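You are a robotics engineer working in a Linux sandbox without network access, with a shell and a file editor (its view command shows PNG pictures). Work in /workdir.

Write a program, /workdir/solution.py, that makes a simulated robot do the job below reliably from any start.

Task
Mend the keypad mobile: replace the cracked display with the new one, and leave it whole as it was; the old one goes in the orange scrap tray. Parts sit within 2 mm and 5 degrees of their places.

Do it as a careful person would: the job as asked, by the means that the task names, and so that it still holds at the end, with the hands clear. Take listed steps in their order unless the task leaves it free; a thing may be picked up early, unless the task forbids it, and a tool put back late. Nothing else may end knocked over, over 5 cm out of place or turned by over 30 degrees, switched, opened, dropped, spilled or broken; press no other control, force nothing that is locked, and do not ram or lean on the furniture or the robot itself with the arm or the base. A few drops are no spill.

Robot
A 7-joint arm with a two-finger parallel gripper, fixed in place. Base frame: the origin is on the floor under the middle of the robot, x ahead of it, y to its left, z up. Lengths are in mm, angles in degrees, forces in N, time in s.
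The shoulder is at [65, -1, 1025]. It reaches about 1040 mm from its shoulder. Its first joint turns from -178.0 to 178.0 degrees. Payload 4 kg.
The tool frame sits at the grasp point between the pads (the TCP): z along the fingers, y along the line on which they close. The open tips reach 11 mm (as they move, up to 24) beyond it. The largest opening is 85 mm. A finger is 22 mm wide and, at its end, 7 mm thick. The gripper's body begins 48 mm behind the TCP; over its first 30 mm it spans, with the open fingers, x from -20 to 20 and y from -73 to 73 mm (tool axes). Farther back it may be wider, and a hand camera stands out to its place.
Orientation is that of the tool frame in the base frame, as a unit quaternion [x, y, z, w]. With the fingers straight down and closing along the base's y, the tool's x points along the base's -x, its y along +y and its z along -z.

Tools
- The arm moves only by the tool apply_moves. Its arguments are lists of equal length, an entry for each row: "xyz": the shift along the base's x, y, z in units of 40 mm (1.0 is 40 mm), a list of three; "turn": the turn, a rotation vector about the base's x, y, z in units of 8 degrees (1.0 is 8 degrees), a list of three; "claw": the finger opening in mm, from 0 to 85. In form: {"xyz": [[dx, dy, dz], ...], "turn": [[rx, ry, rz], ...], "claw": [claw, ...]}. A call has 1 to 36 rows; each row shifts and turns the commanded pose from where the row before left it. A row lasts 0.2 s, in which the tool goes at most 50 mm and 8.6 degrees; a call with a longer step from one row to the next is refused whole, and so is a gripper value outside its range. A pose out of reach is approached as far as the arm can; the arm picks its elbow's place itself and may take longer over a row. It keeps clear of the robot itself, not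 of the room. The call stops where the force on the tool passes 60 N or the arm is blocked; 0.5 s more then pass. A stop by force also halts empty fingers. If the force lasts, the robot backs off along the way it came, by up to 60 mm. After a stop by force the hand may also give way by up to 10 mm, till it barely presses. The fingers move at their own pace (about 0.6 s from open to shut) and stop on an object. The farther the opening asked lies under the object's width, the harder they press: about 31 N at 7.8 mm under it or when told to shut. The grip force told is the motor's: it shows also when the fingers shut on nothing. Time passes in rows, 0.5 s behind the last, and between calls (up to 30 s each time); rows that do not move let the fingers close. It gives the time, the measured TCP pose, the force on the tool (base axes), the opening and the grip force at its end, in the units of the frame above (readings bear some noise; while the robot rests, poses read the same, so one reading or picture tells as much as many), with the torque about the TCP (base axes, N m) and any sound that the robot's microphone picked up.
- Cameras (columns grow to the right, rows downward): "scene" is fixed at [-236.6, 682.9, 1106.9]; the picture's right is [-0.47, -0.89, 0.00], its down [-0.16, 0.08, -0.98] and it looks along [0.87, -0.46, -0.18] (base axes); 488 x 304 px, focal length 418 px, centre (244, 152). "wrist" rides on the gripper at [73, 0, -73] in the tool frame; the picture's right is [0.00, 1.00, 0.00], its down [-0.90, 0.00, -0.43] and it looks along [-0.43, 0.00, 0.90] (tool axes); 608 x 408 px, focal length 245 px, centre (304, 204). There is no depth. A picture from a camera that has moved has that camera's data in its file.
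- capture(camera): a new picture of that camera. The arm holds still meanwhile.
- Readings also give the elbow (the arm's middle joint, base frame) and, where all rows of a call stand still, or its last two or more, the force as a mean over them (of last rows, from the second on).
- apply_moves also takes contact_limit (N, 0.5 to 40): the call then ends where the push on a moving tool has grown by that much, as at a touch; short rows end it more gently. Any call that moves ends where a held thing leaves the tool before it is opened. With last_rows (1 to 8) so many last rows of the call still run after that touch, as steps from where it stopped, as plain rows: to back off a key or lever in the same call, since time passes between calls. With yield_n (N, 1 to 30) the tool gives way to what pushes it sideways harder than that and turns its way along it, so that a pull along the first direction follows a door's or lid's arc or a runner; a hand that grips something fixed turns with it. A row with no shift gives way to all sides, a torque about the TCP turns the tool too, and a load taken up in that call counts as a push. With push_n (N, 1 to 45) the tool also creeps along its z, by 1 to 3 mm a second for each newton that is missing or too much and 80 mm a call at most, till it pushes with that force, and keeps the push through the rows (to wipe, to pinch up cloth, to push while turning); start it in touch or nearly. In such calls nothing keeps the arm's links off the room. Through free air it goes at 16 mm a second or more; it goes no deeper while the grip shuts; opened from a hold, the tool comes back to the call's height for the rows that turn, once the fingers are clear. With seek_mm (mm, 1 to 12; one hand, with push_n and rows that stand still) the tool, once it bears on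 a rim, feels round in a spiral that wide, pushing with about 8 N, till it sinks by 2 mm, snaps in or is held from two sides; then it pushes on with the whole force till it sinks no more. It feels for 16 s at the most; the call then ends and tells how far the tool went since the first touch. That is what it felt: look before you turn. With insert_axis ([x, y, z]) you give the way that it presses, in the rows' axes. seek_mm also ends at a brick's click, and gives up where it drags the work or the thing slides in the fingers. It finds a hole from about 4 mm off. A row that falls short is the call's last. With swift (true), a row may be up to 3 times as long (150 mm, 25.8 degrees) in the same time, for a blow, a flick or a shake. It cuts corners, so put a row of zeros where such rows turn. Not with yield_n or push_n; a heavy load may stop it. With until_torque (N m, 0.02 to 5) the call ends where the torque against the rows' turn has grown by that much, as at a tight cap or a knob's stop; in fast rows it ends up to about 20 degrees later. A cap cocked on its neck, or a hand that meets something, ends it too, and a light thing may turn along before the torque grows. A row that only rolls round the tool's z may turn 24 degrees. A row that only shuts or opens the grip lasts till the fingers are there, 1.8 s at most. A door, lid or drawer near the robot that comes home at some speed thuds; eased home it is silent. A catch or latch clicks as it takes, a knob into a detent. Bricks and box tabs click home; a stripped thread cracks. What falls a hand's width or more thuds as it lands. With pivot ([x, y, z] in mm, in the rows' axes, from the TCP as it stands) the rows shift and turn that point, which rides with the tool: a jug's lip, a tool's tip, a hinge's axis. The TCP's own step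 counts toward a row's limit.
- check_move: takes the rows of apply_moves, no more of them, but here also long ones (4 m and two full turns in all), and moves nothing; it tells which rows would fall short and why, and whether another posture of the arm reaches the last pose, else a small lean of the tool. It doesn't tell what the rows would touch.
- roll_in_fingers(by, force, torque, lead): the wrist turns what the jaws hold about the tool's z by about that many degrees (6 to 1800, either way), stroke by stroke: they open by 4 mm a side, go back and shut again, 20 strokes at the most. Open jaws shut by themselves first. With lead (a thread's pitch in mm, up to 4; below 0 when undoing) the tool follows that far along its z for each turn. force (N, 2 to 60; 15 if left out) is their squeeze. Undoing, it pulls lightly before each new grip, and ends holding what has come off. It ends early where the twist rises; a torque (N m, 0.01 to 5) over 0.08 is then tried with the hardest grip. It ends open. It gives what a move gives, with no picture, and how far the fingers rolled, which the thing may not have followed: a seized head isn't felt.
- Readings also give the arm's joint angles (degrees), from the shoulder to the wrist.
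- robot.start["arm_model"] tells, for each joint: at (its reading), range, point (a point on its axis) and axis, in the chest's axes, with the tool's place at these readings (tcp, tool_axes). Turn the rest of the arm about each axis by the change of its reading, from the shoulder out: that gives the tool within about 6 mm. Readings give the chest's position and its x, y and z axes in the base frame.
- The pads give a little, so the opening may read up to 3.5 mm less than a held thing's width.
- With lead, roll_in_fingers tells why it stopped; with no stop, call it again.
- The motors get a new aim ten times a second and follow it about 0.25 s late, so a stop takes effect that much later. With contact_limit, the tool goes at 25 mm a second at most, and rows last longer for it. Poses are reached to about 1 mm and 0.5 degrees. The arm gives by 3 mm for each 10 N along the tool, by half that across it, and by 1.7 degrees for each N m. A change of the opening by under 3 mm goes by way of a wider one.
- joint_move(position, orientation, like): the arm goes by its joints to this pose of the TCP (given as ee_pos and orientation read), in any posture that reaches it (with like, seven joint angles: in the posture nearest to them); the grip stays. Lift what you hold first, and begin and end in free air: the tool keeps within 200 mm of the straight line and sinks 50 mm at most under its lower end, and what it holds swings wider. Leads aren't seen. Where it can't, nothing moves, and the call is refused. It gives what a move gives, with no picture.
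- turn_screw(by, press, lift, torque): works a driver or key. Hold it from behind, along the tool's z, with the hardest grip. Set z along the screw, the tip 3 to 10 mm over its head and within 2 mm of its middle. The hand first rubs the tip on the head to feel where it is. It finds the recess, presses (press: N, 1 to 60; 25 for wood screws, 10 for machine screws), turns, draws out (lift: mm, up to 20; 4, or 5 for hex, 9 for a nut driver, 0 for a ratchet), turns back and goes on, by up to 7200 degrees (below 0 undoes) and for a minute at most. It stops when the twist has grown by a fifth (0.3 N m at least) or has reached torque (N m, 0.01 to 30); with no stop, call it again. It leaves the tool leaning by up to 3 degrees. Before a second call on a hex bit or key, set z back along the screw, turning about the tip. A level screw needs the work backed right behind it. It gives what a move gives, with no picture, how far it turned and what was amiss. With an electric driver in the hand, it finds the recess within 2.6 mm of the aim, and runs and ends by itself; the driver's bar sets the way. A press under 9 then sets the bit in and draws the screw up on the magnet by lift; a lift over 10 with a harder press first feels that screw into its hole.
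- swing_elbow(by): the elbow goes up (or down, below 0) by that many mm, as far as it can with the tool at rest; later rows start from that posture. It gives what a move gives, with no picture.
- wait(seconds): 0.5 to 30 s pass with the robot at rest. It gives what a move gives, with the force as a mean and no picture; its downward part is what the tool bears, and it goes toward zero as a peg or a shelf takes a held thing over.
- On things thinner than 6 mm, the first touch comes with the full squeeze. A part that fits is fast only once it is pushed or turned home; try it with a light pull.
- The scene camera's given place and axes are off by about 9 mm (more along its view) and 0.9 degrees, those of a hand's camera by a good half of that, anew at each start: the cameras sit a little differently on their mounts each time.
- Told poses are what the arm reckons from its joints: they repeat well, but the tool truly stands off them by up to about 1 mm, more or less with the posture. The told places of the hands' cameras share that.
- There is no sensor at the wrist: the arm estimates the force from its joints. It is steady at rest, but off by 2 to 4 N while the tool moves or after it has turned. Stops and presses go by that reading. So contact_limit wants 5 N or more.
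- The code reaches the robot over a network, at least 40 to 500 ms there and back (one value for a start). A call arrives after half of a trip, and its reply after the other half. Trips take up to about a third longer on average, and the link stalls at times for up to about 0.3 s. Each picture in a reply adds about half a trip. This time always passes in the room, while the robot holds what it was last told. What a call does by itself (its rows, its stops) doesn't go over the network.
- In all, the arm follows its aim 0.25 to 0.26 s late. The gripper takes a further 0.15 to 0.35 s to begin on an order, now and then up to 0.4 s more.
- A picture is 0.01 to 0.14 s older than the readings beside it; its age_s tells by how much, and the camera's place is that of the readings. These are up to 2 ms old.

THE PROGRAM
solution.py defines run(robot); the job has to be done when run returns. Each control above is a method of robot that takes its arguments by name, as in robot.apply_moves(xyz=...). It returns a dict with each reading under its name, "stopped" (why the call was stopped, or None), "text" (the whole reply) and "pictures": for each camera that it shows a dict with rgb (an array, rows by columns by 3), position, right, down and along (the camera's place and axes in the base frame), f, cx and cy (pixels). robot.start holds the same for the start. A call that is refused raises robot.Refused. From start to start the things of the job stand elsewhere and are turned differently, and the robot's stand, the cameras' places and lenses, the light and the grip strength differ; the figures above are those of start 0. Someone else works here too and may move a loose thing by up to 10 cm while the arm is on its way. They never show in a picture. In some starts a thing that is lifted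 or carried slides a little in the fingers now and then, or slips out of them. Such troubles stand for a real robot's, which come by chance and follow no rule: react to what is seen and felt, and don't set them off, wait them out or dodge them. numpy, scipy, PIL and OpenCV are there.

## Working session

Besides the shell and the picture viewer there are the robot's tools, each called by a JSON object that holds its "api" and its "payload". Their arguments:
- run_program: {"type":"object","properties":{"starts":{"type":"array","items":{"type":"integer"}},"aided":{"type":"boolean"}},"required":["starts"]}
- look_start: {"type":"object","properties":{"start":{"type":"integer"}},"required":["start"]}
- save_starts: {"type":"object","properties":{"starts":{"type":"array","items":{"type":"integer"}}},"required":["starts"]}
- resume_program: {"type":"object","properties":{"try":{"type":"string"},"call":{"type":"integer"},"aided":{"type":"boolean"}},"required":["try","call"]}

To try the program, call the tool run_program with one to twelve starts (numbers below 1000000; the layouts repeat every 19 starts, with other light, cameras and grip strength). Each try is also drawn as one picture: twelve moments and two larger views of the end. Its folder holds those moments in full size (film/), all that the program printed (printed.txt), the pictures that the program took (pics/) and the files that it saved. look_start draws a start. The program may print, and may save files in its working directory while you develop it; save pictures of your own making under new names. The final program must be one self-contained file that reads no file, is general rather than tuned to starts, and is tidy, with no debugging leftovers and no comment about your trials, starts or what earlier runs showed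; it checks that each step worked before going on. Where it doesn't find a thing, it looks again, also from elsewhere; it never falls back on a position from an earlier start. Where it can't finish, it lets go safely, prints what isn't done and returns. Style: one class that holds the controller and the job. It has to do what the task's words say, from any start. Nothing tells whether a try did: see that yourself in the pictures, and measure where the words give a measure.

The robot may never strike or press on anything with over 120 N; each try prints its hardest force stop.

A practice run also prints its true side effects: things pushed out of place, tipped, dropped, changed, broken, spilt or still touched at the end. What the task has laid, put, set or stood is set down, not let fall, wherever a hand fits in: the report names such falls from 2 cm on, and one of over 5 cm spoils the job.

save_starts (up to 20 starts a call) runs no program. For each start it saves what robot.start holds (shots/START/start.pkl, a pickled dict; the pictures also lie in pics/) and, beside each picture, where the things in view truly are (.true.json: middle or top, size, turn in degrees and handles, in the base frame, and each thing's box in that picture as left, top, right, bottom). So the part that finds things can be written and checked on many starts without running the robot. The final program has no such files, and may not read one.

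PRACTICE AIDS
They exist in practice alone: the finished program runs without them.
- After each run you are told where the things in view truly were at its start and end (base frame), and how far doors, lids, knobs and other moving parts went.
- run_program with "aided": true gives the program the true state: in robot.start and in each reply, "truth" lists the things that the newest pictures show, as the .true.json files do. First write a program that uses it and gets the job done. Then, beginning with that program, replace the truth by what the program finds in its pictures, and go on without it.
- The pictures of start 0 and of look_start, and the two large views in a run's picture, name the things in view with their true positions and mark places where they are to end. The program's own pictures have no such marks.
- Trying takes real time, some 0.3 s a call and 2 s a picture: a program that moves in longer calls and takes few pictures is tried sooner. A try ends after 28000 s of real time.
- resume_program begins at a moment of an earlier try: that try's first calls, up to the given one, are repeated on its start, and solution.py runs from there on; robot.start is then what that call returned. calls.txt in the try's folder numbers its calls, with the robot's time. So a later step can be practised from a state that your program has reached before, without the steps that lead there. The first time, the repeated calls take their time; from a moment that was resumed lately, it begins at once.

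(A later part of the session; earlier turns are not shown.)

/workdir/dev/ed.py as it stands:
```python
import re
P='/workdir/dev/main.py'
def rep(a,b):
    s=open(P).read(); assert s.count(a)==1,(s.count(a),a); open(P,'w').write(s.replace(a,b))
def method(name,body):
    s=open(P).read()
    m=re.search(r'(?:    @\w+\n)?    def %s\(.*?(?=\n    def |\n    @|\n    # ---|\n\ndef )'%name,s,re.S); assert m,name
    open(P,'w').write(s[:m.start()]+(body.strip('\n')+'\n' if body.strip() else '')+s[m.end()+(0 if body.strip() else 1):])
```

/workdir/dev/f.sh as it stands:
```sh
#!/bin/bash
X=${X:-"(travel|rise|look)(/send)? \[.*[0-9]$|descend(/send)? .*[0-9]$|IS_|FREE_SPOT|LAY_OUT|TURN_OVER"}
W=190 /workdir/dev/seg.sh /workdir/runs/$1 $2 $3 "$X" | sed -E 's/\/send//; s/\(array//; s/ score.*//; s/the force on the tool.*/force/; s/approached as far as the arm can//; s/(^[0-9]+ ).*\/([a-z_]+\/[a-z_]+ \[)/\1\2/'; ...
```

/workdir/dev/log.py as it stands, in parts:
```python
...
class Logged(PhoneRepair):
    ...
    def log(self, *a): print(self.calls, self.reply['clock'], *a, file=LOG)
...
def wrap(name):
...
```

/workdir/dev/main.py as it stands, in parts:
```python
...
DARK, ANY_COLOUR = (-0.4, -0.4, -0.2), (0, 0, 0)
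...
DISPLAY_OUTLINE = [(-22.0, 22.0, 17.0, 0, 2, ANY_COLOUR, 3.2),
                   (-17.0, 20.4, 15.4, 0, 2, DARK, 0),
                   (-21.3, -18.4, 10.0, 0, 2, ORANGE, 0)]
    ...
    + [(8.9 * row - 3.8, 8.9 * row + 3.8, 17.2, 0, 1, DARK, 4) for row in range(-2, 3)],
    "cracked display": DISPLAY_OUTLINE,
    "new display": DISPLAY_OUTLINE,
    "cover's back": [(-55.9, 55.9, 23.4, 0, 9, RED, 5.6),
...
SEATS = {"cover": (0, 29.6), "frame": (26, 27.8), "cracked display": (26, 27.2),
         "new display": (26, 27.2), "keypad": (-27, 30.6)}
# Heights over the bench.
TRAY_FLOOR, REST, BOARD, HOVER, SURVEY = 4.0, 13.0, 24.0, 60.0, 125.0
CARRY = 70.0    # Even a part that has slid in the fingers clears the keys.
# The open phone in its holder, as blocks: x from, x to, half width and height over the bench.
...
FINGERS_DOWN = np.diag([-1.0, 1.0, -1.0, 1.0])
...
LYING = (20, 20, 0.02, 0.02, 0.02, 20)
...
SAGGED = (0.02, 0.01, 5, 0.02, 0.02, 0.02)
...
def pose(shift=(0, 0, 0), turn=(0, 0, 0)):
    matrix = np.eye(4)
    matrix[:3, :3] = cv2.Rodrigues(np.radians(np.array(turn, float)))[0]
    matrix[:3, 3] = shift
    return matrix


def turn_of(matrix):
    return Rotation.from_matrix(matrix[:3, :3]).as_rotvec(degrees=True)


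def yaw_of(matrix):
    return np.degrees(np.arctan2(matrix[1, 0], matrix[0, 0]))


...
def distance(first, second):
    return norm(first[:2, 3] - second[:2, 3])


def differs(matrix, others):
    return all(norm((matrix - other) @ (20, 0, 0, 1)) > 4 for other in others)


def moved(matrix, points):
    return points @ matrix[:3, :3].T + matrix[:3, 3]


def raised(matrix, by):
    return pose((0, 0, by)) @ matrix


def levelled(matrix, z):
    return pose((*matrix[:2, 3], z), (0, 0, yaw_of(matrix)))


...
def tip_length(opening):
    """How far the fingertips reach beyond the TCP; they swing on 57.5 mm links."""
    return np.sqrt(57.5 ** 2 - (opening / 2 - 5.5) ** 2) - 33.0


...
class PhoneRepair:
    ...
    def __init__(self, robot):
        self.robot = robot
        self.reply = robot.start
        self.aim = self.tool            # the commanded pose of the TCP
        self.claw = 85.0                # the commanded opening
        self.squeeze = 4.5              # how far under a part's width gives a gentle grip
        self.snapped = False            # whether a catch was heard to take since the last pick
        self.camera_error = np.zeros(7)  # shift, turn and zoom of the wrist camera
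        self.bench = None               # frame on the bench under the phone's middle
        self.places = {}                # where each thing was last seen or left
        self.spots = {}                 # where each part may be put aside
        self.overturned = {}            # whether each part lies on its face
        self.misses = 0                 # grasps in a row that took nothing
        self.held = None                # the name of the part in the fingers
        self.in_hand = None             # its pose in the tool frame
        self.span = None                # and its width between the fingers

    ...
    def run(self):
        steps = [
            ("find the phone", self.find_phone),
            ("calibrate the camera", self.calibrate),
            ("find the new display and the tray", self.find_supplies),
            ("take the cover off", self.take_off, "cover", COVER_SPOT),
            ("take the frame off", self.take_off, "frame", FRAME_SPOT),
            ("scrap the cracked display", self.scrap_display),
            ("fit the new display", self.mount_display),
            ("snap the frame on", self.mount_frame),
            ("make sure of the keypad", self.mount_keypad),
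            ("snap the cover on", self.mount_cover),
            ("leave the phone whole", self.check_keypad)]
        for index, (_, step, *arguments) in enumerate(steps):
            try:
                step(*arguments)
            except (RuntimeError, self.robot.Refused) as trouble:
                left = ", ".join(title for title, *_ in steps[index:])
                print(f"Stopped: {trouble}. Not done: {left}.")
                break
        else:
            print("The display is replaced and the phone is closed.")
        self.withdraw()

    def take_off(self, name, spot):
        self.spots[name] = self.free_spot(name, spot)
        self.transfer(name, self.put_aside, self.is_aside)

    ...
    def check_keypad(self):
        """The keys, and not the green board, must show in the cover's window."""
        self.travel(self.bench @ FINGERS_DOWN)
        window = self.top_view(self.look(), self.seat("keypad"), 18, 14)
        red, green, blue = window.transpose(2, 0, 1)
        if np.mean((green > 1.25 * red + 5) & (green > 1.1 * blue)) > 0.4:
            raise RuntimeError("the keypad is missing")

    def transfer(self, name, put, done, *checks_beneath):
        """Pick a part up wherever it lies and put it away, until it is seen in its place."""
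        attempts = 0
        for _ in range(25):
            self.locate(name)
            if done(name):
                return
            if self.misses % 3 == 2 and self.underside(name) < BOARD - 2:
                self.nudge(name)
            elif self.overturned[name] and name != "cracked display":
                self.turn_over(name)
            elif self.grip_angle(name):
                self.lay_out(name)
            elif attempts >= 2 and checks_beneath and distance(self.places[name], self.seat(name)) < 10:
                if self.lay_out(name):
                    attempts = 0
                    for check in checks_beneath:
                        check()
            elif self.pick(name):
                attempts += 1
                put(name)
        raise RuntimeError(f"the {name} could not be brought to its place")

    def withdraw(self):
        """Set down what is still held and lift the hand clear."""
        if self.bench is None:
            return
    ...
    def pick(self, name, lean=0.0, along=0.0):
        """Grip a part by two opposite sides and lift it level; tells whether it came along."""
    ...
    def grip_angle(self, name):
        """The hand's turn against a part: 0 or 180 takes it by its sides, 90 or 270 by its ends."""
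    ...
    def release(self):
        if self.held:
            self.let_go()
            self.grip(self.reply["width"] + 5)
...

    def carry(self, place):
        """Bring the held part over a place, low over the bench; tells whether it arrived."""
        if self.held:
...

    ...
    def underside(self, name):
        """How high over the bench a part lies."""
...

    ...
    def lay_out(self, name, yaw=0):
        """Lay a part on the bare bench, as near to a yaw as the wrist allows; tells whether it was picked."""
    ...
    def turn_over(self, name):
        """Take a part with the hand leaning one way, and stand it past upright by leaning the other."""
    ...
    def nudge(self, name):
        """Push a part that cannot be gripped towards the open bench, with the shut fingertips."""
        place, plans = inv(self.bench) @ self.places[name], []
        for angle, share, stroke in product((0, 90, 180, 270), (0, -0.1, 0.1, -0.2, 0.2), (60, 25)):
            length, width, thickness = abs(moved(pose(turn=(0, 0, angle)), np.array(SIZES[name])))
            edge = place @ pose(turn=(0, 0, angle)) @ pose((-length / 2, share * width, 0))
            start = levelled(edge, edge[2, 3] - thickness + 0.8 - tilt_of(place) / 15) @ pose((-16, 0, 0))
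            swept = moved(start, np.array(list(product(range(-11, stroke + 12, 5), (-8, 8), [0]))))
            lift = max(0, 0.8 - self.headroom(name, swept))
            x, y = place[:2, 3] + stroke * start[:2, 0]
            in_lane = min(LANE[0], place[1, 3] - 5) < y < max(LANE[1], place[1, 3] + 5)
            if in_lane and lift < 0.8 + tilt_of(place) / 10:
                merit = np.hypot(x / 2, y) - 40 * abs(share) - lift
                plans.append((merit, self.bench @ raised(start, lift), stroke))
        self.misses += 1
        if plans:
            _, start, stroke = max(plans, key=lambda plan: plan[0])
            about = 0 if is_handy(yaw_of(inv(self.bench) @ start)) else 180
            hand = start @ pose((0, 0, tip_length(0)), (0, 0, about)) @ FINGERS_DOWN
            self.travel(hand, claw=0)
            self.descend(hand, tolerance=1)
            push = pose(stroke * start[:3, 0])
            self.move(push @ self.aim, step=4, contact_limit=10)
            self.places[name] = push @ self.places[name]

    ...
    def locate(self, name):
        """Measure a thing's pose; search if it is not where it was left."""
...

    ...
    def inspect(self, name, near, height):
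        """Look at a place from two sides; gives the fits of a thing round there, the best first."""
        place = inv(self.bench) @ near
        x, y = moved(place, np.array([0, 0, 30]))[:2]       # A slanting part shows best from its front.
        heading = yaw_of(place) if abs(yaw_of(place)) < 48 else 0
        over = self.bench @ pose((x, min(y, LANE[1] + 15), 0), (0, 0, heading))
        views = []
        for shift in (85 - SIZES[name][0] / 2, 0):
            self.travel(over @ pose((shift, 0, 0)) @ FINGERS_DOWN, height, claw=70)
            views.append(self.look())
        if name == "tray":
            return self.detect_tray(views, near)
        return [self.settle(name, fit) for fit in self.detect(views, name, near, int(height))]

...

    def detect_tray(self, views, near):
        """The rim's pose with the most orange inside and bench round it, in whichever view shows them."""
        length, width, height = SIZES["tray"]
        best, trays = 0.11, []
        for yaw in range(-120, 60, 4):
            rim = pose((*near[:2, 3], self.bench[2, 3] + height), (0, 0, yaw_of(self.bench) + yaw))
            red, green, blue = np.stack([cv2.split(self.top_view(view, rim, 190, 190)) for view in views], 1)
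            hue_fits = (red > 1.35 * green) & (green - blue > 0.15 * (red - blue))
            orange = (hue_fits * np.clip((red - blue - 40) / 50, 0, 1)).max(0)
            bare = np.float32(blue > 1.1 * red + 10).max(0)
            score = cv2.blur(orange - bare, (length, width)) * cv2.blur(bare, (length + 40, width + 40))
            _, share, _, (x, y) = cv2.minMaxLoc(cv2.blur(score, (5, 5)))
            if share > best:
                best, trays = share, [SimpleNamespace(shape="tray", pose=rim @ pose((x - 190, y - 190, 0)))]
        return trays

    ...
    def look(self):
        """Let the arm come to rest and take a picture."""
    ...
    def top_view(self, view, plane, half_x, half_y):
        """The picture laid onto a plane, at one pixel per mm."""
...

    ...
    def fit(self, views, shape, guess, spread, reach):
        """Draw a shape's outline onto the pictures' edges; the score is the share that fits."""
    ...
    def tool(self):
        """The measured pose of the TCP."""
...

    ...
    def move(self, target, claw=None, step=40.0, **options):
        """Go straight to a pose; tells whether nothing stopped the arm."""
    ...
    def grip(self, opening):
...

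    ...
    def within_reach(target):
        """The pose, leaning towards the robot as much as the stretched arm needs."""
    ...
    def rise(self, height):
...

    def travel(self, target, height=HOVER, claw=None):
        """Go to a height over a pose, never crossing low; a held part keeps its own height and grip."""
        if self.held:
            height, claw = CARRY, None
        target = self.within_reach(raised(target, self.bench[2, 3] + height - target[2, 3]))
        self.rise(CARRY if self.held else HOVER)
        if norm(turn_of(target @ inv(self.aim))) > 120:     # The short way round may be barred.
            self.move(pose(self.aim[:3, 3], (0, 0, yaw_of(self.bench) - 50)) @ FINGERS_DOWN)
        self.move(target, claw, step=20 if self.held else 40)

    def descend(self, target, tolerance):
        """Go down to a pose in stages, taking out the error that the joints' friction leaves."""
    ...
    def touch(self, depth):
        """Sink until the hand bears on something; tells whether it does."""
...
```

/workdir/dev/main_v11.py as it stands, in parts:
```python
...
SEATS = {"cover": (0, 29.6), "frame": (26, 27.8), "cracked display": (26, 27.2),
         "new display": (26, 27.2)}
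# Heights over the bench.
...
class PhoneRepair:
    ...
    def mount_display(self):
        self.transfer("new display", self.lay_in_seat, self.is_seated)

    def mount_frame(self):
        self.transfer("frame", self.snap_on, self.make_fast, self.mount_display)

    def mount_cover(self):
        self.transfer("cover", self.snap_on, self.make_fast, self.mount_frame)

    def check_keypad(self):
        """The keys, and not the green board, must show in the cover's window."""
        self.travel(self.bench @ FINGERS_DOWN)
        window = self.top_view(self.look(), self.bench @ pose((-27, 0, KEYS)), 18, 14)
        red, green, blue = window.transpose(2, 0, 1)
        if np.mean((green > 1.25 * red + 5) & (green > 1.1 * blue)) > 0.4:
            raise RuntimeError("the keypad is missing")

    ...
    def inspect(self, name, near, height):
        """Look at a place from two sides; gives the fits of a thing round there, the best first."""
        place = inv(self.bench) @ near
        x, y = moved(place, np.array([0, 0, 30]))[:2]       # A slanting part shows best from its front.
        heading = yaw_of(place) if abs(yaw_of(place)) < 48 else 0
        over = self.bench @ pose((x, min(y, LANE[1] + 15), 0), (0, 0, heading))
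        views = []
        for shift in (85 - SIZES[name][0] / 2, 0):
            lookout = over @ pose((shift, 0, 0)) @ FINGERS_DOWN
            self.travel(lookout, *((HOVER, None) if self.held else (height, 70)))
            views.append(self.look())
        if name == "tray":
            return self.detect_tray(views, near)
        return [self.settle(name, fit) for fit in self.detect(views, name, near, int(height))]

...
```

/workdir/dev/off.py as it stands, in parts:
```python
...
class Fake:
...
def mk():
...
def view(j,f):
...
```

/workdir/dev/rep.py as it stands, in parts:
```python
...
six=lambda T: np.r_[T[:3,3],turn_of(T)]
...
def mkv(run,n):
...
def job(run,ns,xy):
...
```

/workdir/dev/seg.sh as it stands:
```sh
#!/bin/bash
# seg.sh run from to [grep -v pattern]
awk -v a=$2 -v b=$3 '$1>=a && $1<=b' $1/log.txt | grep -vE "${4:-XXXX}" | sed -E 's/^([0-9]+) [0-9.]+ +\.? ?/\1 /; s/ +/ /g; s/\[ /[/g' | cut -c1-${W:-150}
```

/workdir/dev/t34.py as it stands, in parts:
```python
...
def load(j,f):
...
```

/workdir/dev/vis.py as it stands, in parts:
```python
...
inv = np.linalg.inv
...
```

```bash
cd /workdir/dev && cp main_v11.py main.py && cat > e9.py <<'E'
from ed import *
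rep('''    "cracked display": DISPLAY_OUTLINE,
''','''    "keypad": [(-21.6, 21.6, 5.4, 0, 4, DARK, 4),
               *((8.9 * row - 3.8, 8.9 * row + 3.8, 17.2, 0, 1, DARK, 4) for row in range(-2, 3))],
    "cracked display": DISPLAY_OUTLINE,
''')
rep('''"new display": (26, 27.2)}''','''"new display": (26, 27.2), "keypad": (-27, 30.6)}''')
rep('''# Heights over the bench.
TRAY_FLOOR, REST, BOARD, KEYS, HOVER, SURVEY = 4.0, 13.0, 24.0, 31.0, 60.0, 125.0
''','''# Heights over the bench. At the carrying height, even a part that has slid in the fingers clears the keys.
TRAY_FLOOR, REST, BOARD, HOVER, CARRY, SURVEY = 4.0, 13.0, 24.0, 60.0, 70.0, 125.0
''')
rep('self.bench @ pose((-27, 0, KEYS))','self.seat("keypad")')
rep('''            ("snap the cover on", self.mount_cover),
''','''            ("make sure of the keypad", self.reseat_keypad),
            ("snap the cover on", self.mount_cover),
''')
rep('self.lay_in_seat, self.is_seated)','self.lay_in_seat, self.is_seated, self.reseat_keypad)')
rep('self.make_fast, self.mount_display)','self.make_fast, self.reseat_keypad, self.mount_display)')
rep('''self.make_fast, self.mount_frame)
''','''self.make_fast, self.reseat_keypad)

    def reseat_keypad(self):
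        """If the keypad was knocked along the board, take it by the sides of its keys and snap it back."""
        span = 35.0
        hand = pose((0, 0, tip_length(span) - 4)) @ FINGERS_DOWN
        for _ in range(4):
            keypad = self.find_stray_keypad()
            if keypad is None:
                return
            self.travel(keypad @ hand, claw=span + 7)
            self.descend(keypad @ hand, tolerance=0.3)
            self.grip(span - self.squeeze)
            self.descend(raised(self.seat("keypad"), 1.5) @ hand, tolerance=0.25)
            self.move(raised(self.aim, -4), step=1)
            self.grip(span + 7)
        raise RuntimeError("the keypad could not be brought back to its seat")
''')
rep('''    def detect_tray(self''','''    def find_stray_keypad(self):
        """The keypad's pose on the board if it is clearly out of its seat, else None."""
        self.travel(self.seat("frame") @ FINGERS_DOWN, claw=70)
        views, seat = [self.look()], self.seat("keypad")
        best = max((self.fit(views, "keypad", seat @ pose((x, y, 0), (0, 0, yaw)), LYING, 3)
                    for x, y, yaw in product(range(-12, 13, 3), range(-9, 10, 3), range(-18, 19, 6))),
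                   key=lambda fit: fit.score)
        seated = self.fit(views, "keypad", seat, SAGGED, 2)
        return best.pose if differs(best.pose, [seat], 1) and best.score > seated.score + 0.1 else None

    def detect_tray(self''')
rep('''def differs(matrix, others):
    return all(norm((matrix - other) @ (20, 0, 0, 1)) > 4 for''','''def differs(matrix, others, by=4):
    return all(norm((matrix - other) @ (20, 0, 0, 1)) > by for''')
method('transfer','''
    def transfer(self, name, put, done, *checks_beneath):
        """Pick a part up wherever it lies and put it away, until it is seen in its place."""
        attempts = 0
        for _ in range(40):
            self.locate(name)
            if done(name):
                return
            if attempts > 10:
                break
            if self.misses % 3 == 2 and self.underside(name) < BOARD - 2:
                self.nudge(name)
            elif self.overturned[name] and name != "cracked display":
                self.turn_over(name)
            elif self.grip_angle(name):
                self.lay_out(name)
            elif attempts % 3 == 2 and checks_beneath and distance(self.places[name], self.seat(name)) < 10:
                if self.lay_out(name):
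                    attempts += 1
                    for check in checks_beneath:
                        check()
            elif self.pick(name):
                attempts += 1
                put(name)
        raise RuntimeError(f"the {name} could not be brought to its place")
''')
rep('''            lookout = over @ pose((shift, 0, 0)) @ FINGERS_DOWN
            self.travel(lookout, *((HOVER, None) if self.held else (height, 70)))''','''            self.travel(over @ pose((shift, 0, 0)) @ FINGERS_DOWN, height, claw=70)''')
method('travel','''
    def travel(self, target, height=HOVER, claw=None):
        """Go to a height over a pose, never crossing low; a held part keeps its own height and grip."""
        if self.held:
            height, claw = CARRY, None
        target = self.within_reach(raised(target, self.bench[2, 3] + height - target[2, 3]))
        self.rise(CARRY if self.held else HOVER)
        if norm(turn_of(target @ inv(self.aim))) > 120:     # The short way round may be barred.
            self.move(pose(self.aim[:3, 3], (0, 0, yaw_of(self.bench) - 50)) @ FINGERS_DOWN)
        self.move(target, claw, step=20 if self.held else 40)
''')
# nudges: do not repeat a direction that has not helped
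rep('''        self.held = None                # the name''','''        self.nudges = []                # the directions of the pushes between them
        self.held = None                # the name''')
rep('''            self.misses = 0
            self.claw''','''            self.misses, self.nudges = 0, []
            self.claw''')
rep('''- 40 * abs(share) - lift
                plans.append((merit, self.bench @ raised(start, lift), stroke))''','''- 40 * abs(share) - lift - 30 * self.nudges.count(angle)
                plans.append((merit, self.bench @ raised(start, lift), stroke, angle))''')
rep('''            _, start, stroke = max(plans, key=lambda plan: plan[0])
''','''            _, start, stroke, angle = max(plans, key=lambda plan: plan[0])
            self.nudges.append(angle)
''')
E
python e9.py; cat > t44.py <<'E'
from off import *
from multiprocessing import Pool
cv2.setNumThreads(1)
def one(d):
    j=mk()
    for f in sorted(glob.glob(d+'/p_*_inspect.pkl'),key=lambda f:-int(f.split('/p_')[1].split('_')[0])):
        p=pickle.load(open(f,'rb')); st=p.get('state',{})
        if st.get('bench') is None or st.get('held') or 'cover' not in st['places']: continue
        v=view(j,p); t=six(inv(j.bench)@j.tool@FINGERS_DOWN)
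        if abs(t[1])<3 and 23<t[0]<29 and t[2]<65 and distance(j.places['cover'],j.bench)>120:
            k=[q for q in p.get('truth') or [] if q['name']=='black keypad']
            if not k: continue
            tr=moved(inv(j.bench),np.array(k[0]['centre']))
            S=[]; fit=j.fit
            def tap(*a): r=fit(*a); S.append(r); return r
            j.fit=tap; j.travel=lambda *a,**k:None; t0=time.time(); r=j.find_stray_keypad()
            seat=j.seat('keypad'); far=max(s.score for s in S[:-1] if differs(s.pose,[seat],1)); b=max(S[:-1],key=lambda s:s.score)
            return d[14:],r is not None,np.r_[tr[0]+27,tr[1],six(inv(seat)@b.pose)[[0,1,5]],b.score,S[-1].score,far-S[-1].score,time.time()-t0]
D=[d for d in sorted(glob.glob('/workdir/runs/0[2-4]*')) if glob.glob(d+'/log.txt')]
R=[r for r in Pool(8).map(one,D) if r]
print(len(R),'stray:',[r for r in R if r[1]]); print(np.percentile([r[2] for r in R if not r[1]],[0,10,50,90,100],axis=0))
E
OMP_NUM_THREADS=1 timeout 550 python t44.py; cat > t45.py <<'E'
from rep import *
r='037_start307'
J=job(r,[16,20,23,27,30,34],(400,498)); J.travel=lambda *a,**k:None
for n in (122,157,230,275,288,1024,1037):
    J.look=lambda:mkv(r,n); k=J.find_stray_keypad(); print(n,None if k is None else J.rel(k))
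E
python t45.py
```

```text
62 stray: [('020_start5', True, array([-126.81,  -64.52,    6.78,   -4.05,    0.25,    0.19,    0.07,    0.12,    8.56])), ('025_start108', True, array([-87.44, -53.24,  11.02,  -4.9 ,   0.18,   0.19,   0.06,   0.13,   8.57]))]
[[-1.72 -0.76 -0.34 -0.36 -0.15  0.73  0.6  -0.09  3.77]
 [-1.13 -0.35 -0.26 -0.24 -0.09  0.78  0.68 -0.06  4.89]
 [-0.04  0.18 -0.08 -0.01 -0.02  0.84  0.76 -0.    8.5 ]
 [ 0.55  0.85  0.12  0.22  0.02  0.87  0.84  0.09  8.78]
 [ 0.84  1.41  0.18  0.32  0.78  0.89  0.89  0.18  8.92]]
adjust 0.9412628487518355 0.9408957415565345 [400.1 497.6 800.    0.    0.  -44.9]
122 None
157 None
230 None
275 None
288 None
1024 [-30.1   1.8  30.6   0.    0.   -0.1]
1037 [-30.2   1.8  30.6   0.    0.   -0.1]
```

```bash
cd /workdir/dev && cat > e10.py <<'E'
from ed import *
method('find_stray_keypad','''
    def find_stray_keypad(self):
        """The keypad's pose on the board if it is clearly out of its seat, else None."""
        self.travel(self.seat("frame") @ FINGERS_DOWN, claw=70)
        view, seat = self.look(), self.seat("keypad")
        # The rows of keys are alike, but a fit that is off by one takes in some of the board.
        best = max((self.fit([view], "keypad", seat @ pose((x, y, 0), (0, 0, yaw)), LYING, 3)
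                    for x, y, yaw in product(range(-12, 13, 3), range(-9, 10, 3), range(-18, 19, 6))),
                   key=lambda fit: fit.score - 2 * self.bare_board(view, fit.pose))
        return best.pose if best.score > 0.5 and differs(best.pose, [seat], by=1) else None

    def bare_board(self, view, place):
        """The share of green where the keys of a keypad at that pose would be."""
        red, green, blue = self.top_view(view, place, 21, 16).transpose(2, 0, 1)
        return np.mean((green > 1.25 * red + 5) & (green > 1.1 * blue))
''')
method('check_keypad','''
    def check_keypad(self):
        """The keys, and not the board, must show in the cover's window."""
        self.travel(self.bench @ FINGERS_DOWN)
        if self.bare_board(self.look(), self.seat("keypad")) > 0.4:
            raise RuntimeError("the keypad is missing")
''')
E
python e10.py; python - <<'E'
s=open('t44.py').read()
s=s.replace("far=max(s.score for s in S[:-1] if differs(s.pose,[seat],1)); b=max(S[:-1],key=lambda s:s.score)","m=lambda s:s.score-2*j.bare_board(v,s.pose); far=max(m(s) for s in S if differs(s.pose,[seat],1)); b=max(S,key=m)").replace("S[-1].score,far-S[-1].score","j.bare_board(v,seat),m(b)-far")
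open('t44.py','w').write(s)
E
OMP_NUM_THREADS=1 timeout 500 python t44.py; python t45.py
cd ..; cat dev/main.py dev/log.py > solution.py; cat > dev/test_keypad.py <<'E'
import random
wrap('find_stray_keypad')
class Job(Logged):
    """Test: displace the keypad after the frame is on."""
    def send(self, *a, **k):
        if (self.calls > 620 or self.reply['clock'] > 1000) and not getattr(self, 'quit', 0):
            self.quit = 1
            raise RuntimeError('enough')
        return super().send(*a, **k)
    def displace(self, x, y, yaw):
        self.log('DISPLACE', x, y, yaw)
        hand = pose((0, 0, tip_length(35) - 4)) @ FINGERS_DOWN; seat = self.seat('keypad')
        self.travel(seat @ hand, claw=42); self.descend(seat @ hand, 0.4); self.grip(35 - self.squeeze)
        self.move(seat @ pose((x, y, 1), (0, 0, yaw)) @ hand, step=2); self.grip(42)
    def mount_cover(self):
        r = random.Random(int(self.bench[0, 3] * 1000))
        for d in ((5.5, 1.8, 0), (r.uniform(-3, 3), r.uniform(-4, 4), r.uniform(-10, 10))):
            self.displace(*d); self.reseat_keypad()
        if r.random() < 0.5: self.displace(5, 0, 0)
        super().mount_cover()
E
cat dev/test_keypad.py >> solution.py
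```

```text
62 stray: []
[[-126.81  -64.52  -12.69  -10.13   -3.19    0.13    0.      0.      4.82]
 [  -1.26   -0.37   -0.31   -0.27   -0.09    0.77    0.      0.16    6.28]
 [  -0.04    0.16   -0.1    -0.02   -0.02    0.84    0.      0.18   10.4 ]
 [   0.54    0.85    0.12    0.22    0.02    0.87    0.      0.2    12.68]
 [   0.84    1.41    0.18    0.32    0.78    0.89    0.92    0.21   13.39]]
adjust 0.9412628487518355 0.9408957415565345 [400.1 497.6 800.    0.    0.  -44.9]
122 None
157 None
230 None
275 None
288 None
1024 [-21.2   1.8  30.6  -0.   -0.   -0.1]
1037 [-21.3   1.8  30.6   0.    0.   -0.2]
```

{"api": "run_program", "payload": {"starts": [307,302,305,310], "aided": true}}

```text
start 307: the program ran to its end; ended at 385 s after 359 calls; force stops 0; side effects: none; picture: runs/047_start307/film.png
truly, at the start (base frame, mm): new display middle [511.0, 380.0, 815.0], turned -21.0 degrees; keypad phone middle [400.0, 499.0, 821.0], turned -45.0 degrees; black keypad middle [380.0, 518.0, 827.0], turned -45.0 degrees; red front cover middle [400.0, 499.0, 827.0], turned -45.0 degrees; cracked display middle [418.0, 480.0, 826.0], turned -45.0 degrees; scrap top [608.0, 283.0, 804.0], turned -45.0 degrees; orange scrap tray middle [608.0, 283.0, 811.0], turned -45.0 degrees; display rest middle [511.0, 380.0, 806.0], turned -21.0 degrees
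truly, at the end (base frame, mm): new display middle [418.0, 480.0, 826.0], turned -45.0 degrees; keypad phone middle [400.0, 499.0, 821.0], turned -45.0 degrees; black keypad middle [380.0, 518.0, 827.0], turned -45.0 degrees; red front cover middle [400.0, 499.0, 827.0], turned -45.0 degrees; cracked display middle [609.0, 287.0, 806.0], turned -45.0 degrees; scrap top [611.0, 286.0, 804.0], turned -45.0 degrees; keypad phone leaflet middle [512.0, 611.0, 933.0], turned -45.0 degrees; display rest middle [511.0, 380.0, 806.0], turned -21.0 degrees; orange scrap tray middle [611.0, 286.0, 811.0], turned -45.0 degrees; screen warmer middle [679.0, 735.0, 839.0], turned 135.0 degrees
truly, parts that move: glass cleaner trigger turns from 0 (shut) to 20 (open) degrees: -0 at the start, -0 to -0 on the way, -0 at the end
The display is replaced and the phone is closed.

start 302: the program ran to its end; ended at 408 s after 351 calls; force stops 0; side effects: none; picture: runs/047_start302/film.png
truly, at the start (base frame, mm): new display middle [637.0, 261.0, 815.0], turned -43.0 degrees; keypad phone middle [541.0, 428.0, 821.0], turned -45.0 degrees; black keypad middle [522.0, 447.0, 827.0], turned -45.0 degrees; red front cover middle [541.0, 428.0, 827.0], turned -45.0 degrees; cracked display middle [559.0, 409.0, 826.0], turned -45.0 degrees; scrap top [750.0, 212.0, 804.0], turned -45.0 degrees
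truly, at the end (base frame, mm): new display middle [559.0, 409.0, 826.0], turned -45.0 degrees; keypad phone middle [541.0, 428.0, 821.0], turned -45.0 degrees; black keypad middle [522.0, 447.0, 827.0], turned -45.0 degrees; red front cover middle [541.0, 428.0, 827.0], turned -45.0 degrees; cracked display middle [748.0, 213.0, 806.0], turned -45.0 degrees; scrap top [749.0, 211.0, 804.0], turned -45.0 degrees; keypad phone leaflet middle [654.0, 541.0, 933.0], turned -45.0 degrees; display rest middle [637.0, 261.0, 806.0], turned -43.0 degrees; orange scrap tray middle [749.0, 211.0, 811.0], turned -45.0 degrees; screen warmer middle [820.0, 665.0, 839.0], turned 135.0 degrees; warmer plug middle [898.0, 375.0, 844.0], turned 135.0 degrees; warmer cord middle [930.0, 476.0, 817.0]
truly, parts that move: glass cleaner trigger turns from 0 (shut) to 20 (open) degrees: -0 at the start, -0 to -0 on the way, -0 at the end
The display is replaced and the phone is closed.

start 305: the program ran to its end; ended at 408 s after 364 calls; force stops 0; side effects: none; picture: runs/047_start305/film.png
truly, at the start (base frame, mm): new display middle [539.0, 265.0, 815.0], turned -62.0 degrees; keypad phone middle [435.0, 392.0, 821.0], turned -45.0 degrees; black keypad middle [416.0, 412.0, 827.0], turned -45.0 degrees; red front cover middle [435.0, 392.0, 827.0], turned -45.0 degrees; cracked display middle [453.0, 374.0, 826.0], turned -45.0 degrees; scrap top [643.0, 177.0, 804.0], turned -45.0 degrees
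truly, at the end (base frame, mm): new display middle [454.0, 374.0, 826.0], turned -45.0 degrees; keypad phone middle [435.0, 392.0, 821.0], turned -45.0 degrees; black keypad middle [416.0, 412.0, 827.0], turned -45.0 degrees; red front cover middle [435.0, 392.0, 827.0], turned -45.0 degrees; cracked display middle [641.0, 178.0, 806.0], turned -44.0 degrees; scrap top [643.0, 177.0, 804.0], turned -45.0 degrees; keypad phone leaflet middle [547.0, 505.0, 933.0], turned -45.0 degrees; display rest middle [539.0, 265.0, 806.0], turned -62.0 degrees; orange scrap tray middle [643.0, 177.0, 811.0], turned -45.0 degrees; screen warmer middle [714.0, 629.0, 839.0], turned 135.0 degrees; warmer plug middle [792.0, 339.0, 844.0], turned 135.0 degrees; warmer cord middle [824.0, 441.0, 817.0]
The cracked display slipped out of the fingers.
The display is replaced and the phone is closed.

start 310: the program ran to its end; ended at 467 s after 339 calls; force stops 0; side effects: none; picture: runs/047_start310/film.png
truly, at the start (base frame, mm): new display middle [510.0, 180.0, 815.0], turned -41.0 degrees; keypad phone middle [435.0, 322.0, 821.0], turned -45.0 degrees; black keypad middle [416.0, 341.0, 827.0], turned -45.0 degrees; red front cover middle [435.0, 322.0, 827.0], turned -45.0 degrees; cracked display middle [453.0, 303.0, 826.0], turned -45.0 degrees; scrap top [643.0, 106.0, 804.0], turned -45.0 degrees
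truly, at the end (base frame, mm): new display middle [453.0, 303.0, 826.0], turned -45.0 degrees; keypad phone middle [435.0, 322.0, 821.0], turned -45.0 degrees; black keypad middle [416.0, 341.0, 827.0], turned -45.0 degrees; red front cover middle [435.0, 322.0, 827.0], turned -45.0 degrees; cracked display middle [643.0, 108.0, 806.0], turned -45.0 degrees; scrap top [643.0, 106.0, 804.0], turned -45.0 degrees; keypad phone leaflet middle [555.0, 417.0, 933.0], turned -45.0 degrees; display rest middle [510.0, 180.0, 806.0], turned -41.0 degrees; orange scrap tray middle [643.0, 106.0, 811.0], turned -45.0 degrees; screen warmer middle [714.0, 559.0, 839.0], turned 135.0 degrees; warmer plug middle [792.0, 269.0, 844.0], turned 135.0 degrees; warmer cord middle [824.0, 370.0, 817.0]
The display is replaced and the phone is closed.
```

```bash
cd /workdir; cp dev/main_v11.py solution.py; for s in 302 305 307 310; do echo "== $s"; a=$(grep -m1 DISPLACE runs/047_start$s/log.txt | cut -d' ' -f1); dev/f.sh 047_start$s $a 700 | grep -E "DISPLACE|STRAY|TRUE keypad|heard|reseat_keypad/grip.* w 3" | cut -c1-125; done
```

```text
== 302
261 FIND_STRAY_KEYPAD -> None
261 DISPLACE 5.5 1.8 0
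272 FIND_STRAY_KEYPAD -> None
272 DISPLACE -1.3341650962769271 -2.9731454073965278 -5.5376831212787625
283 FIND_STRAY_KEYPAD -> None
283 DISPLACE 5 0 0
323 mount_cover/snap_on [-0.2 0.8 45.7 -0.2 -0.1 0.2] F [2.3 -1.0 3.7] w 47.2 11.9 heard: snap
== 305
250 FIND_STRAY_KEYPAD -> None
250 DISPLACE 5.5 1.8 0
261 FIND_STRAY_KEYPAD -> None
261 DISPLACE 2.513827282028436 -3.216936996375976 6.689518111169605
279 TRUE keypad [-27.4 -0.8 27.0] yaw 8.0 tilt 0 [824.0, 831.0]
279 FIND_STRAY_KEYPAD -> [-27.0 0.1 30.6 0.0 -0.0 7.8]
285 reseat_keypad/grip [-27.2 -0.4 50.1 0.1 0.1 7.5] F [-2.7 -3.5 2.2] w 35.4 13.1
286 reseat_keypad/descend [-29.4 2.0 54.9 -0.0 0.1 0.3] F [1.8 0.9 -0.5] w 35.7 13.1 heard: pop
289 reseat_keypad/descend [-26.3 -0.3 51.0 -0.1 0.1 -0.2] F [2.0 0.3 2.6] w 35.7 12.7 heard: snap
297 reseat_keypad/descend [-30.8 2.6 53.8 0.3 0.1 0.4] F [3.1 0.9 -2.2] w 35.7 13.4 heard: pop
298 reseat_keypad/descend [-28.1 0.5 51.4 0.2 0.2 0.4] F [2.4 1.0 -0.4] w 35.7 13.3 heard: snap
305 TRUE keypad [-28.1 -0.1 27.0] yaw 0.0 tilt 0 [824.0, 831.0]
305 FIND_STRAY_KEYPAD -> None
339 mount_cover/snap_on [-0.2 -0.5 45.9 0.1 0.3 -0.1] F [-0.6 -1.6 5.0] w 46.9 13.8 heard: snap
== 307
250 FIND_STRAY_KEYPAD -> None
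250 DISPLACE 5.5 1.8 0
261 FIND_STRAY_KEYPAD -> None
261 DISPLACE -1.2448502329654347 -3.495713400723761 7.636850879566481
269 mount_cover/displace [-28.1 -0.9 50.7 0.1 -0.1 6.4] F [-1.0 2.1 0.1] w 35.6 16.3 heard: pop
274 TRUE keypad [-29.2 -0.4 27.5] yaw 7.0 tilt 0 [824.0, 830.0]
274 FIND_STRAY_KEYPAD -> [-28.0 -0.4 30.6 0.0 -0.0 7.3]
280 reseat_keypad/grip [-26.6 0.2 50.2 -0.3 0.0 6.9] F [0.2 -0.9 0.7] w 35.2 16.3 heard: snap
281 reseat_keypad/descend [-27.9 -0.1 55.2 -0.1 0.2 -0.2] F [1.6 0.4 0.2] w 35.6 16.5 heard: pop
285 reseat_keypad/descend [-26.4 -0.2 50.5 -0.3 0.0 -0.1] F [1.3 0.5 2.7] w 35.6 16.0 heard: snap
288 reseat_keypad/descend [-29.2 -0.0 53.2 -0.2 -0.1 0.3] F [1.9 1.6 0.3] w 35.6 16.1 heard: pop
290 reseat_keypad/descend [-26.5 0.4 50.9 -0.1 -0.0 0.0] F [2.3 1.3 0.7] w 35.2 16.3 heard: snap
294 reseat_keypad/descend [-29.0 -0.8 53.8 -0.0 0.1 0.0] F [1.1 0.6 0.1] w 35.2 15.9 heard: pop
297 mount_cover/reseat_keypad [-26.4 -0.0 50.7 0.0 -0.1 0.0] F [2.3 0.4 7.7] w 35.2 16.2 heard: snap
302 TRUE keypad [-28.5 0.3 27.5] yaw 0.0 tilt 0 [824.0, 831.0]
302 FIND_STRAY_KEYPAD -> None
302 DISPLACE 5 0 0
334 mount_cover/snap_on [-1.1 0.2 47.6 -0.1 -2.7 -0.1] F [2.0 -1.8 6.7] w 46.9 14.0 heard: snap
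== 310
252 FIND_STRAY_KEYPAD -> None
252 DISPLACE 5.5 1.8 0
264 FIND_STRAY_KEYPAD -> None
264 DISPLACE 0.8242856191373384 -2.437384405635286 4.653962559922167
276 FIND_STRAY_KEYPAD -> None
276 DISPLACE 5 0 0
313 mount_cover/snap_on [-0.6 -0.4 45.8 0.1 -0.1 -0.4] F [-0.3 -0.7 4.5] w 47.2 13.8 heard: snap
```

```bash
cd /workdir/dev && python - <<'E'
from ed import *
rep('''raised(self.seat("keypad"), 1.5) @ hand, tolerance=0.25)
            self.move(raised(self.aim, -4), step=1)''','''raised(self.seat("keypad"), 3.3) @ hand, tolerance=0.25)
            self.move(raised(self.aim, -5.5), step=1)''')
E
cd ..; cat > dev/test_keypad.py <<'E'
import random
wrap('find_stray_keypad')
class Job(Logged):
    def send(self, *a, **k):
        if (self.calls > 680 or self.reply['clock'] > 1200) and not getattr(self, 'quit', 0):
            self.quit = 1
            raise RuntimeError('enough')
        return super().send(*a, **k)
    def displace(self, x, y, yaw):
        self.log('DISPLACE', x, y, yaw)
        hand = pose((0, 0, tip_length(35) - 4)) @ FINGERS_DOWN; seat = self.seat('keypad')
        self.travel(seat @ hand, claw=42); self.descend(seat @ hand, 0.4); self.grip(35 - self.squeeze)
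        self.move(raised(self.aim, 7), step=1.5)
        self.descend(seat @ pose((x, y, 0.3), (0, 0, yaw)) @ hand, 1); self.grip(42)
    def take_off(self, name, spot):
        super().take_off(name, spot)
        if 380 < self.bench[1, 3] < 440: return
        r = random.Random(int(self.bench[0, 3] * 1000))
        for k in range(2):
            self.log('STAGE')
            if self.pick('cover'):
                p = self.bench @ pose((-82 + r.uniform(-5, 12), -27, 19.5), (42, -4, -10.7 + r.uniform(-2, 6)))
                self.carry(levelled(p, 0)); self.move(raised(p, 25) @ inv(self.in_hand))
                self.touch(30); self.release(); self.places['cover'] = p
            self.transfer('cover', self.put_aside, self.is_aside)
        raise RuntimeError('test over')
    def mount_cover(self):
        r = random.Random(int(self.bench[0, 3] * 1000))
        for d in ((5.5, 1.8, 0), (r.uniform(-4, 4), r.choice((-4, 4)), r.uniform(-10, 10))):
            self.displace(*d); self.reseat_keypad()
        self.displace(5.5, 1, 0)
        super().mount_cover()
E
cat dev/main.py dev/log.py dev/test_keypad.py > solution.py
```

```text
(no output)
```

{"api": "run_program", "payload": {"starts": [302,305,307,310,303], "aided": true}}

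```text
start 302: the program ran to its end; ended at 743 s after 663 calls; force stops 0; side effects: none; picture: runs/048_start302/film.png
truly, at the start (base frame, mm): new display middle [637.0, 261.0, 815.0], turned -43.0 degrees; keypad phone middle [541.0, 428.0, 821.0], turned -45.0 degrees; black keypad middle [522.0, 447.0, 827.0], turned -45.0 degrees; red front cover middle [541.0, 428.0, 827.0], turned -45.0 degrees; cracked display middle [559.0, 409.0, 826.0], turned -45.0 degrees; scrap top [750.0, 212.0, 804.0], turned -45.0 degrees
truly, at the end (base frame, mm): new display middle [559.0, 409.0, 826.0], turned -45.0 degrees; keypad phone middle [541.0, 428.0, 821.0], turned -45.0 degrees; black keypad middle [522.0, 447.0, 827.0], turned -45.0 degrees; red front cover middle [541.0, 428.0, 827.0], turned -45.0 degrees; cracked display middle [747.0, 214.0, 806.0], turned -46.0 degrees; scrap top [751.0, 213.0, 804.0], turned -44.0 degrees; keypad phone leaflet middle [653.0, 540.0, 933.0], turned -45.0 degrees; display rest middle [637.0, 261.0, 806.0], turned -43.0 degrees; orange scrap tray middle [751.0, 213.0, 811.0], turned -44.0 degrees; screen warmer middle [820.0, 665.0, 839.0], turned 135.0 degrees; warmer plug middle [898.0, 375.0, 844.0], turned 135.0 degrees; warmer cord middle [930.0, 476.0, 817.0]
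truly, parts that move: glass cleaner trigger turns from 0 (shut) to 20 (open) degrees: -0 at the start, -0 to -0 on the way, -0 at the end
The display is replaced and the phone is closed.

start 305: the program ran to its end; ended at 723 s after 677 calls; force stops 0; side effects: none; picture: runs/048_start305/film.png
truly, at the start (base frame, mm): new display middle [539.0, 265.0, 815.0], turned -62.0 degrees; keypad phone middle [435.0, 392.0, 821.0], turned -45.0 degrees; black keypad middle [416.0, 412.0, 827.0], turned -45.0 degrees; red front cover middle [435.0, 392.0, 827.0], turned -45.0 degrees; cracked display middle [453.0, 374.0, 826.0], turned -45.0 degrees; scrap top [643.0, 177.0, 804.0], turned -45.0 degrees
truly, at the end (base frame, mm): new display middle [453.0, 374.0, 826.0], turned -45.0 degrees; keypad phone middle [435.0, 392.0, 821.0], turned -45.0 degrees; black keypad middle [416.0, 412.0, 827.0], turned -45.0 degrees; red front cover middle [435.0, 392.0, 827.0], turned -45.0 degrees; cracked display middle [643.0, 179.0, 806.0], turned -45.0 degrees; scrap top [644.0, 177.0, 804.0], turned -45.0 degrees; keypad phone leaflet middle [547.0, 505.0, 933.0], turned -45.0 degrees; display rest middle [539.0, 265.0, 806.0], turned -62.0 degrees; orange scrap tray middle [644.0, 177.0, 811.0], turned -45.0 degrees; screen warmer middle [714.0, 629.0, 839.0], turned 135.0 degrees; warmer plug middle [792.0, 339.0, 844.0], turned 135.0 degrees; warmer cord middle [824.0, 441.0, 817.0]
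The display is replaced and the phone is closed.

start 307: the program ran to its end; ended at 454 s after 322 calls; force stops 0; side effects: none; picture: runs/048_start307/film.png
truly, at the start (base frame, mm): new display middle [511.0, 380.0, 815.0], turned -21.0 degrees; keypad phone middle [400.0, 499.0, 821.0], turned -45.0 degrees; black keypad middle [380.0, 518.0, 827.0], turned -45.0 degrees; red front cover middle [400.0, 499.0, 827.0], turned -45.0 degrees; cracked display middle [418.0, 480.0, 826.0], turned -45.0 degrees; scrap top [608.0, 283.0, 804.0], turned -45.0 degrees; orange scrap tray middle [608.0, 283.0, 811.0], turned -45.0 degrees; display rest middle [511.0, 380.0, 806.0], turned -21.0 degrees
truly, at the end (base frame, mm): new display middle [511.0, 380.0, 815.0], turned -21.0 degrees; keypad phone middle [400.0, 499.0, 821.0], turned -45.0 degrees; black keypad middle [380.0, 518.0, 827.0], turned -45.0 degrees; steel screen frame middle [418.0, 480.0, 827.0], turned -45.0 degrees; red front cover middle [221.0, 659.0, 803.0], turned -46.0 degrees; cracked display middle [418.0, 480.0, 826.0], turned -45.0 degrees; scrap top [608.0, 283.0, 804.0], turned -45.0 degrees; keypad phone leaflet middle [512.0, 611.0, 933.0], turned -45.0 degrees; scrap screen middle [227.0, 961.0, 820.0], turned -136.0 degrees; scrap phone middle [227.0, 961.0, 812.0], turned -138.0 degrees; scrap phone middle [230.0, 958.0, 804.0], turned -134.0 degrees; display rest middle [511.0, 380.0, 806.0], turned -21.0 degrees
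truly, parts that move: glass cleaner trigger turns from 0 (shut) to 20 (open) degrees: -0 at the start, -0 to -0 on the way, -0 at the end
The fingers missed the cover.
The fingers missed the cover.
The fingers missed the cover.
The fingers missed the cover.
The fingers missed the cover.
The fingers missed the cover.
Stopped: test over. Not done: take the cover off, take the frame off, scrap the cracked display, fit the new display, snap the frame on, make sure of the keypad, snap the cover on, leave the phone whole.

start 310: the program ran to its end; ended at 599 s after 334 calls; force stops 0; side effects: none; picture: runs/048_start310/film.png
truly, at the start (base frame, mm): new display middle [510.0, 180.0, 815.0], turned -41.0 degrees; keypad phone middle [435.0, 322.0, 821.0], turned -45.0 degrees; black keypad middle [416.0, 341.0, 827.0], turned -45.0 degrees; red front cover middle [435.0, 322.0, 827.0], turned -45.0 degrees; cracked display middle [453.0, 303.0, 826.0], turned -45.0 degrees; scrap top [643.0, 106.0, 804.0], turned -45.0 degrees
truly, at the end (base frame, mm): new display middle [510.0, 180.0, 815.0], turned -41.0 degrees; keypad phone middle [435.0, 322.0, 821.0], turned -45.0 degrees; black keypad middle [416.0, 341.0, 827.0], turned -45.0 degrees; steel screen frame middle [453.0, 303.0, 827.0], turned -45.0 degrees; red front cover middle [284.0, 408.0, 803.0], turned -45.0 degrees; cracked display middle [453.0, 303.0, 826.0], turned -45.0 degrees; scrap top [643.0, 106.0, 804.0], turned -45.0 degrees; keypad phone leaflet middle [555.0, 417.0, 933.0], turned -45.0 degrees; display rest middle [510.0, 180.0, 806.0], turned -41.0 degrees; scrap screen middle [265.0, 781.0, 817.0], turned -132.0 degrees; scrap screen middle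 [262.0, 784.0, 820.0], turned -136.0 degrees; scrap phone middle [265.0, 781.0, 804.0], turned -134.0 degrees; scrap phone middle [262.0, 784.0, 812.0], turned -138.0 degrees
The fingers missed the cover.
The fingers missed the cover.
The fingers missed the cover.
The fingers missed the cover.
The fingers missed the cover.
The fingers missed the cover.
Stopped: test over. Not done: take the cover off, take the frame off, scrap the cracked display, fit the new display, snap the frame on, make sure of the keypad, snap the cover on, leave the phone whole.

start 303: the program ran to its end; ended at 640 s after 326 calls; force stops 0; side effects: none; picture: runs/048_start303/film.png
truly, at the start (base frame, mm): new display middle [540.0, 389.0, 815.0], turned -28.0 degrees; keypad phone middle [435.0, 534.0, 821.0], turned -45.0 degrees; black keypad middle [416.0, 553.0, 827.0], turned -45.0 degrees; red front cover middle [435.0, 534.0, 827.0], turned -45.0 degrees; cracked display middle [453.0, 515.0, 826.0], turned -45.0 degrees; scrap top [643.0, 318.0, 804.0], turned -45.0 degrees; display rest middle [540.0, 389.0, 806.0], turned -28.0 degrees; orange scrap tray middle [643.0, 318.0, 811.0], turned -45.0 degrees
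truly, at the end (base frame, mm): new display middle [540.0, 389.0, 815.0], turned -28.0 degrees; keypad phone middle [435.0, 534.0, 821.0], turned -45.0 degrees; black keypad middle [416.0, 553.0, 827.0], turned -45.0 degrees; steel screen frame middle [453.0, 515.0, 827.0], turned -45.0 degrees; red front cover middle [239.0, 677.0, 803.0], turned -44.0 degrees; cracked display middle [453.0, 515.0, 826.0], turned -45.0 degrees; scrap top [643.0, 318.0, 804.0], turned -45.0 degrees; keypad phone leaflet middle [535.0, 653.0, 933.0], turned -46.0 degrees; scrap phone middle [262.0, 996.0, 812.0], turned -138.0 degrees; scrap phone middle [265.0, 993.0, 804.0], turned -134.0 degrees; display rest middle [540.0, 389.0, 806.0], turned -28.0 degrees
truly, parts that move: glass cleaner trigger turns from 0 (shut) to 20 (open) degrees: -0 at the start, -0 to -0 on the way, -0 at the end
The fingers missed the cover.
The fingers missed the cover.
The fingers missed the cover.
The fingers missed the cover.
The fingers missed the cover.
The fingers missed the cover.
Stopped: test over. Not done: take the cover off, take the frame off, scrap the cracked display, fit the new display, snap the frame on, make sure of the keypad, snap the cover on, leave the phone whole.
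```

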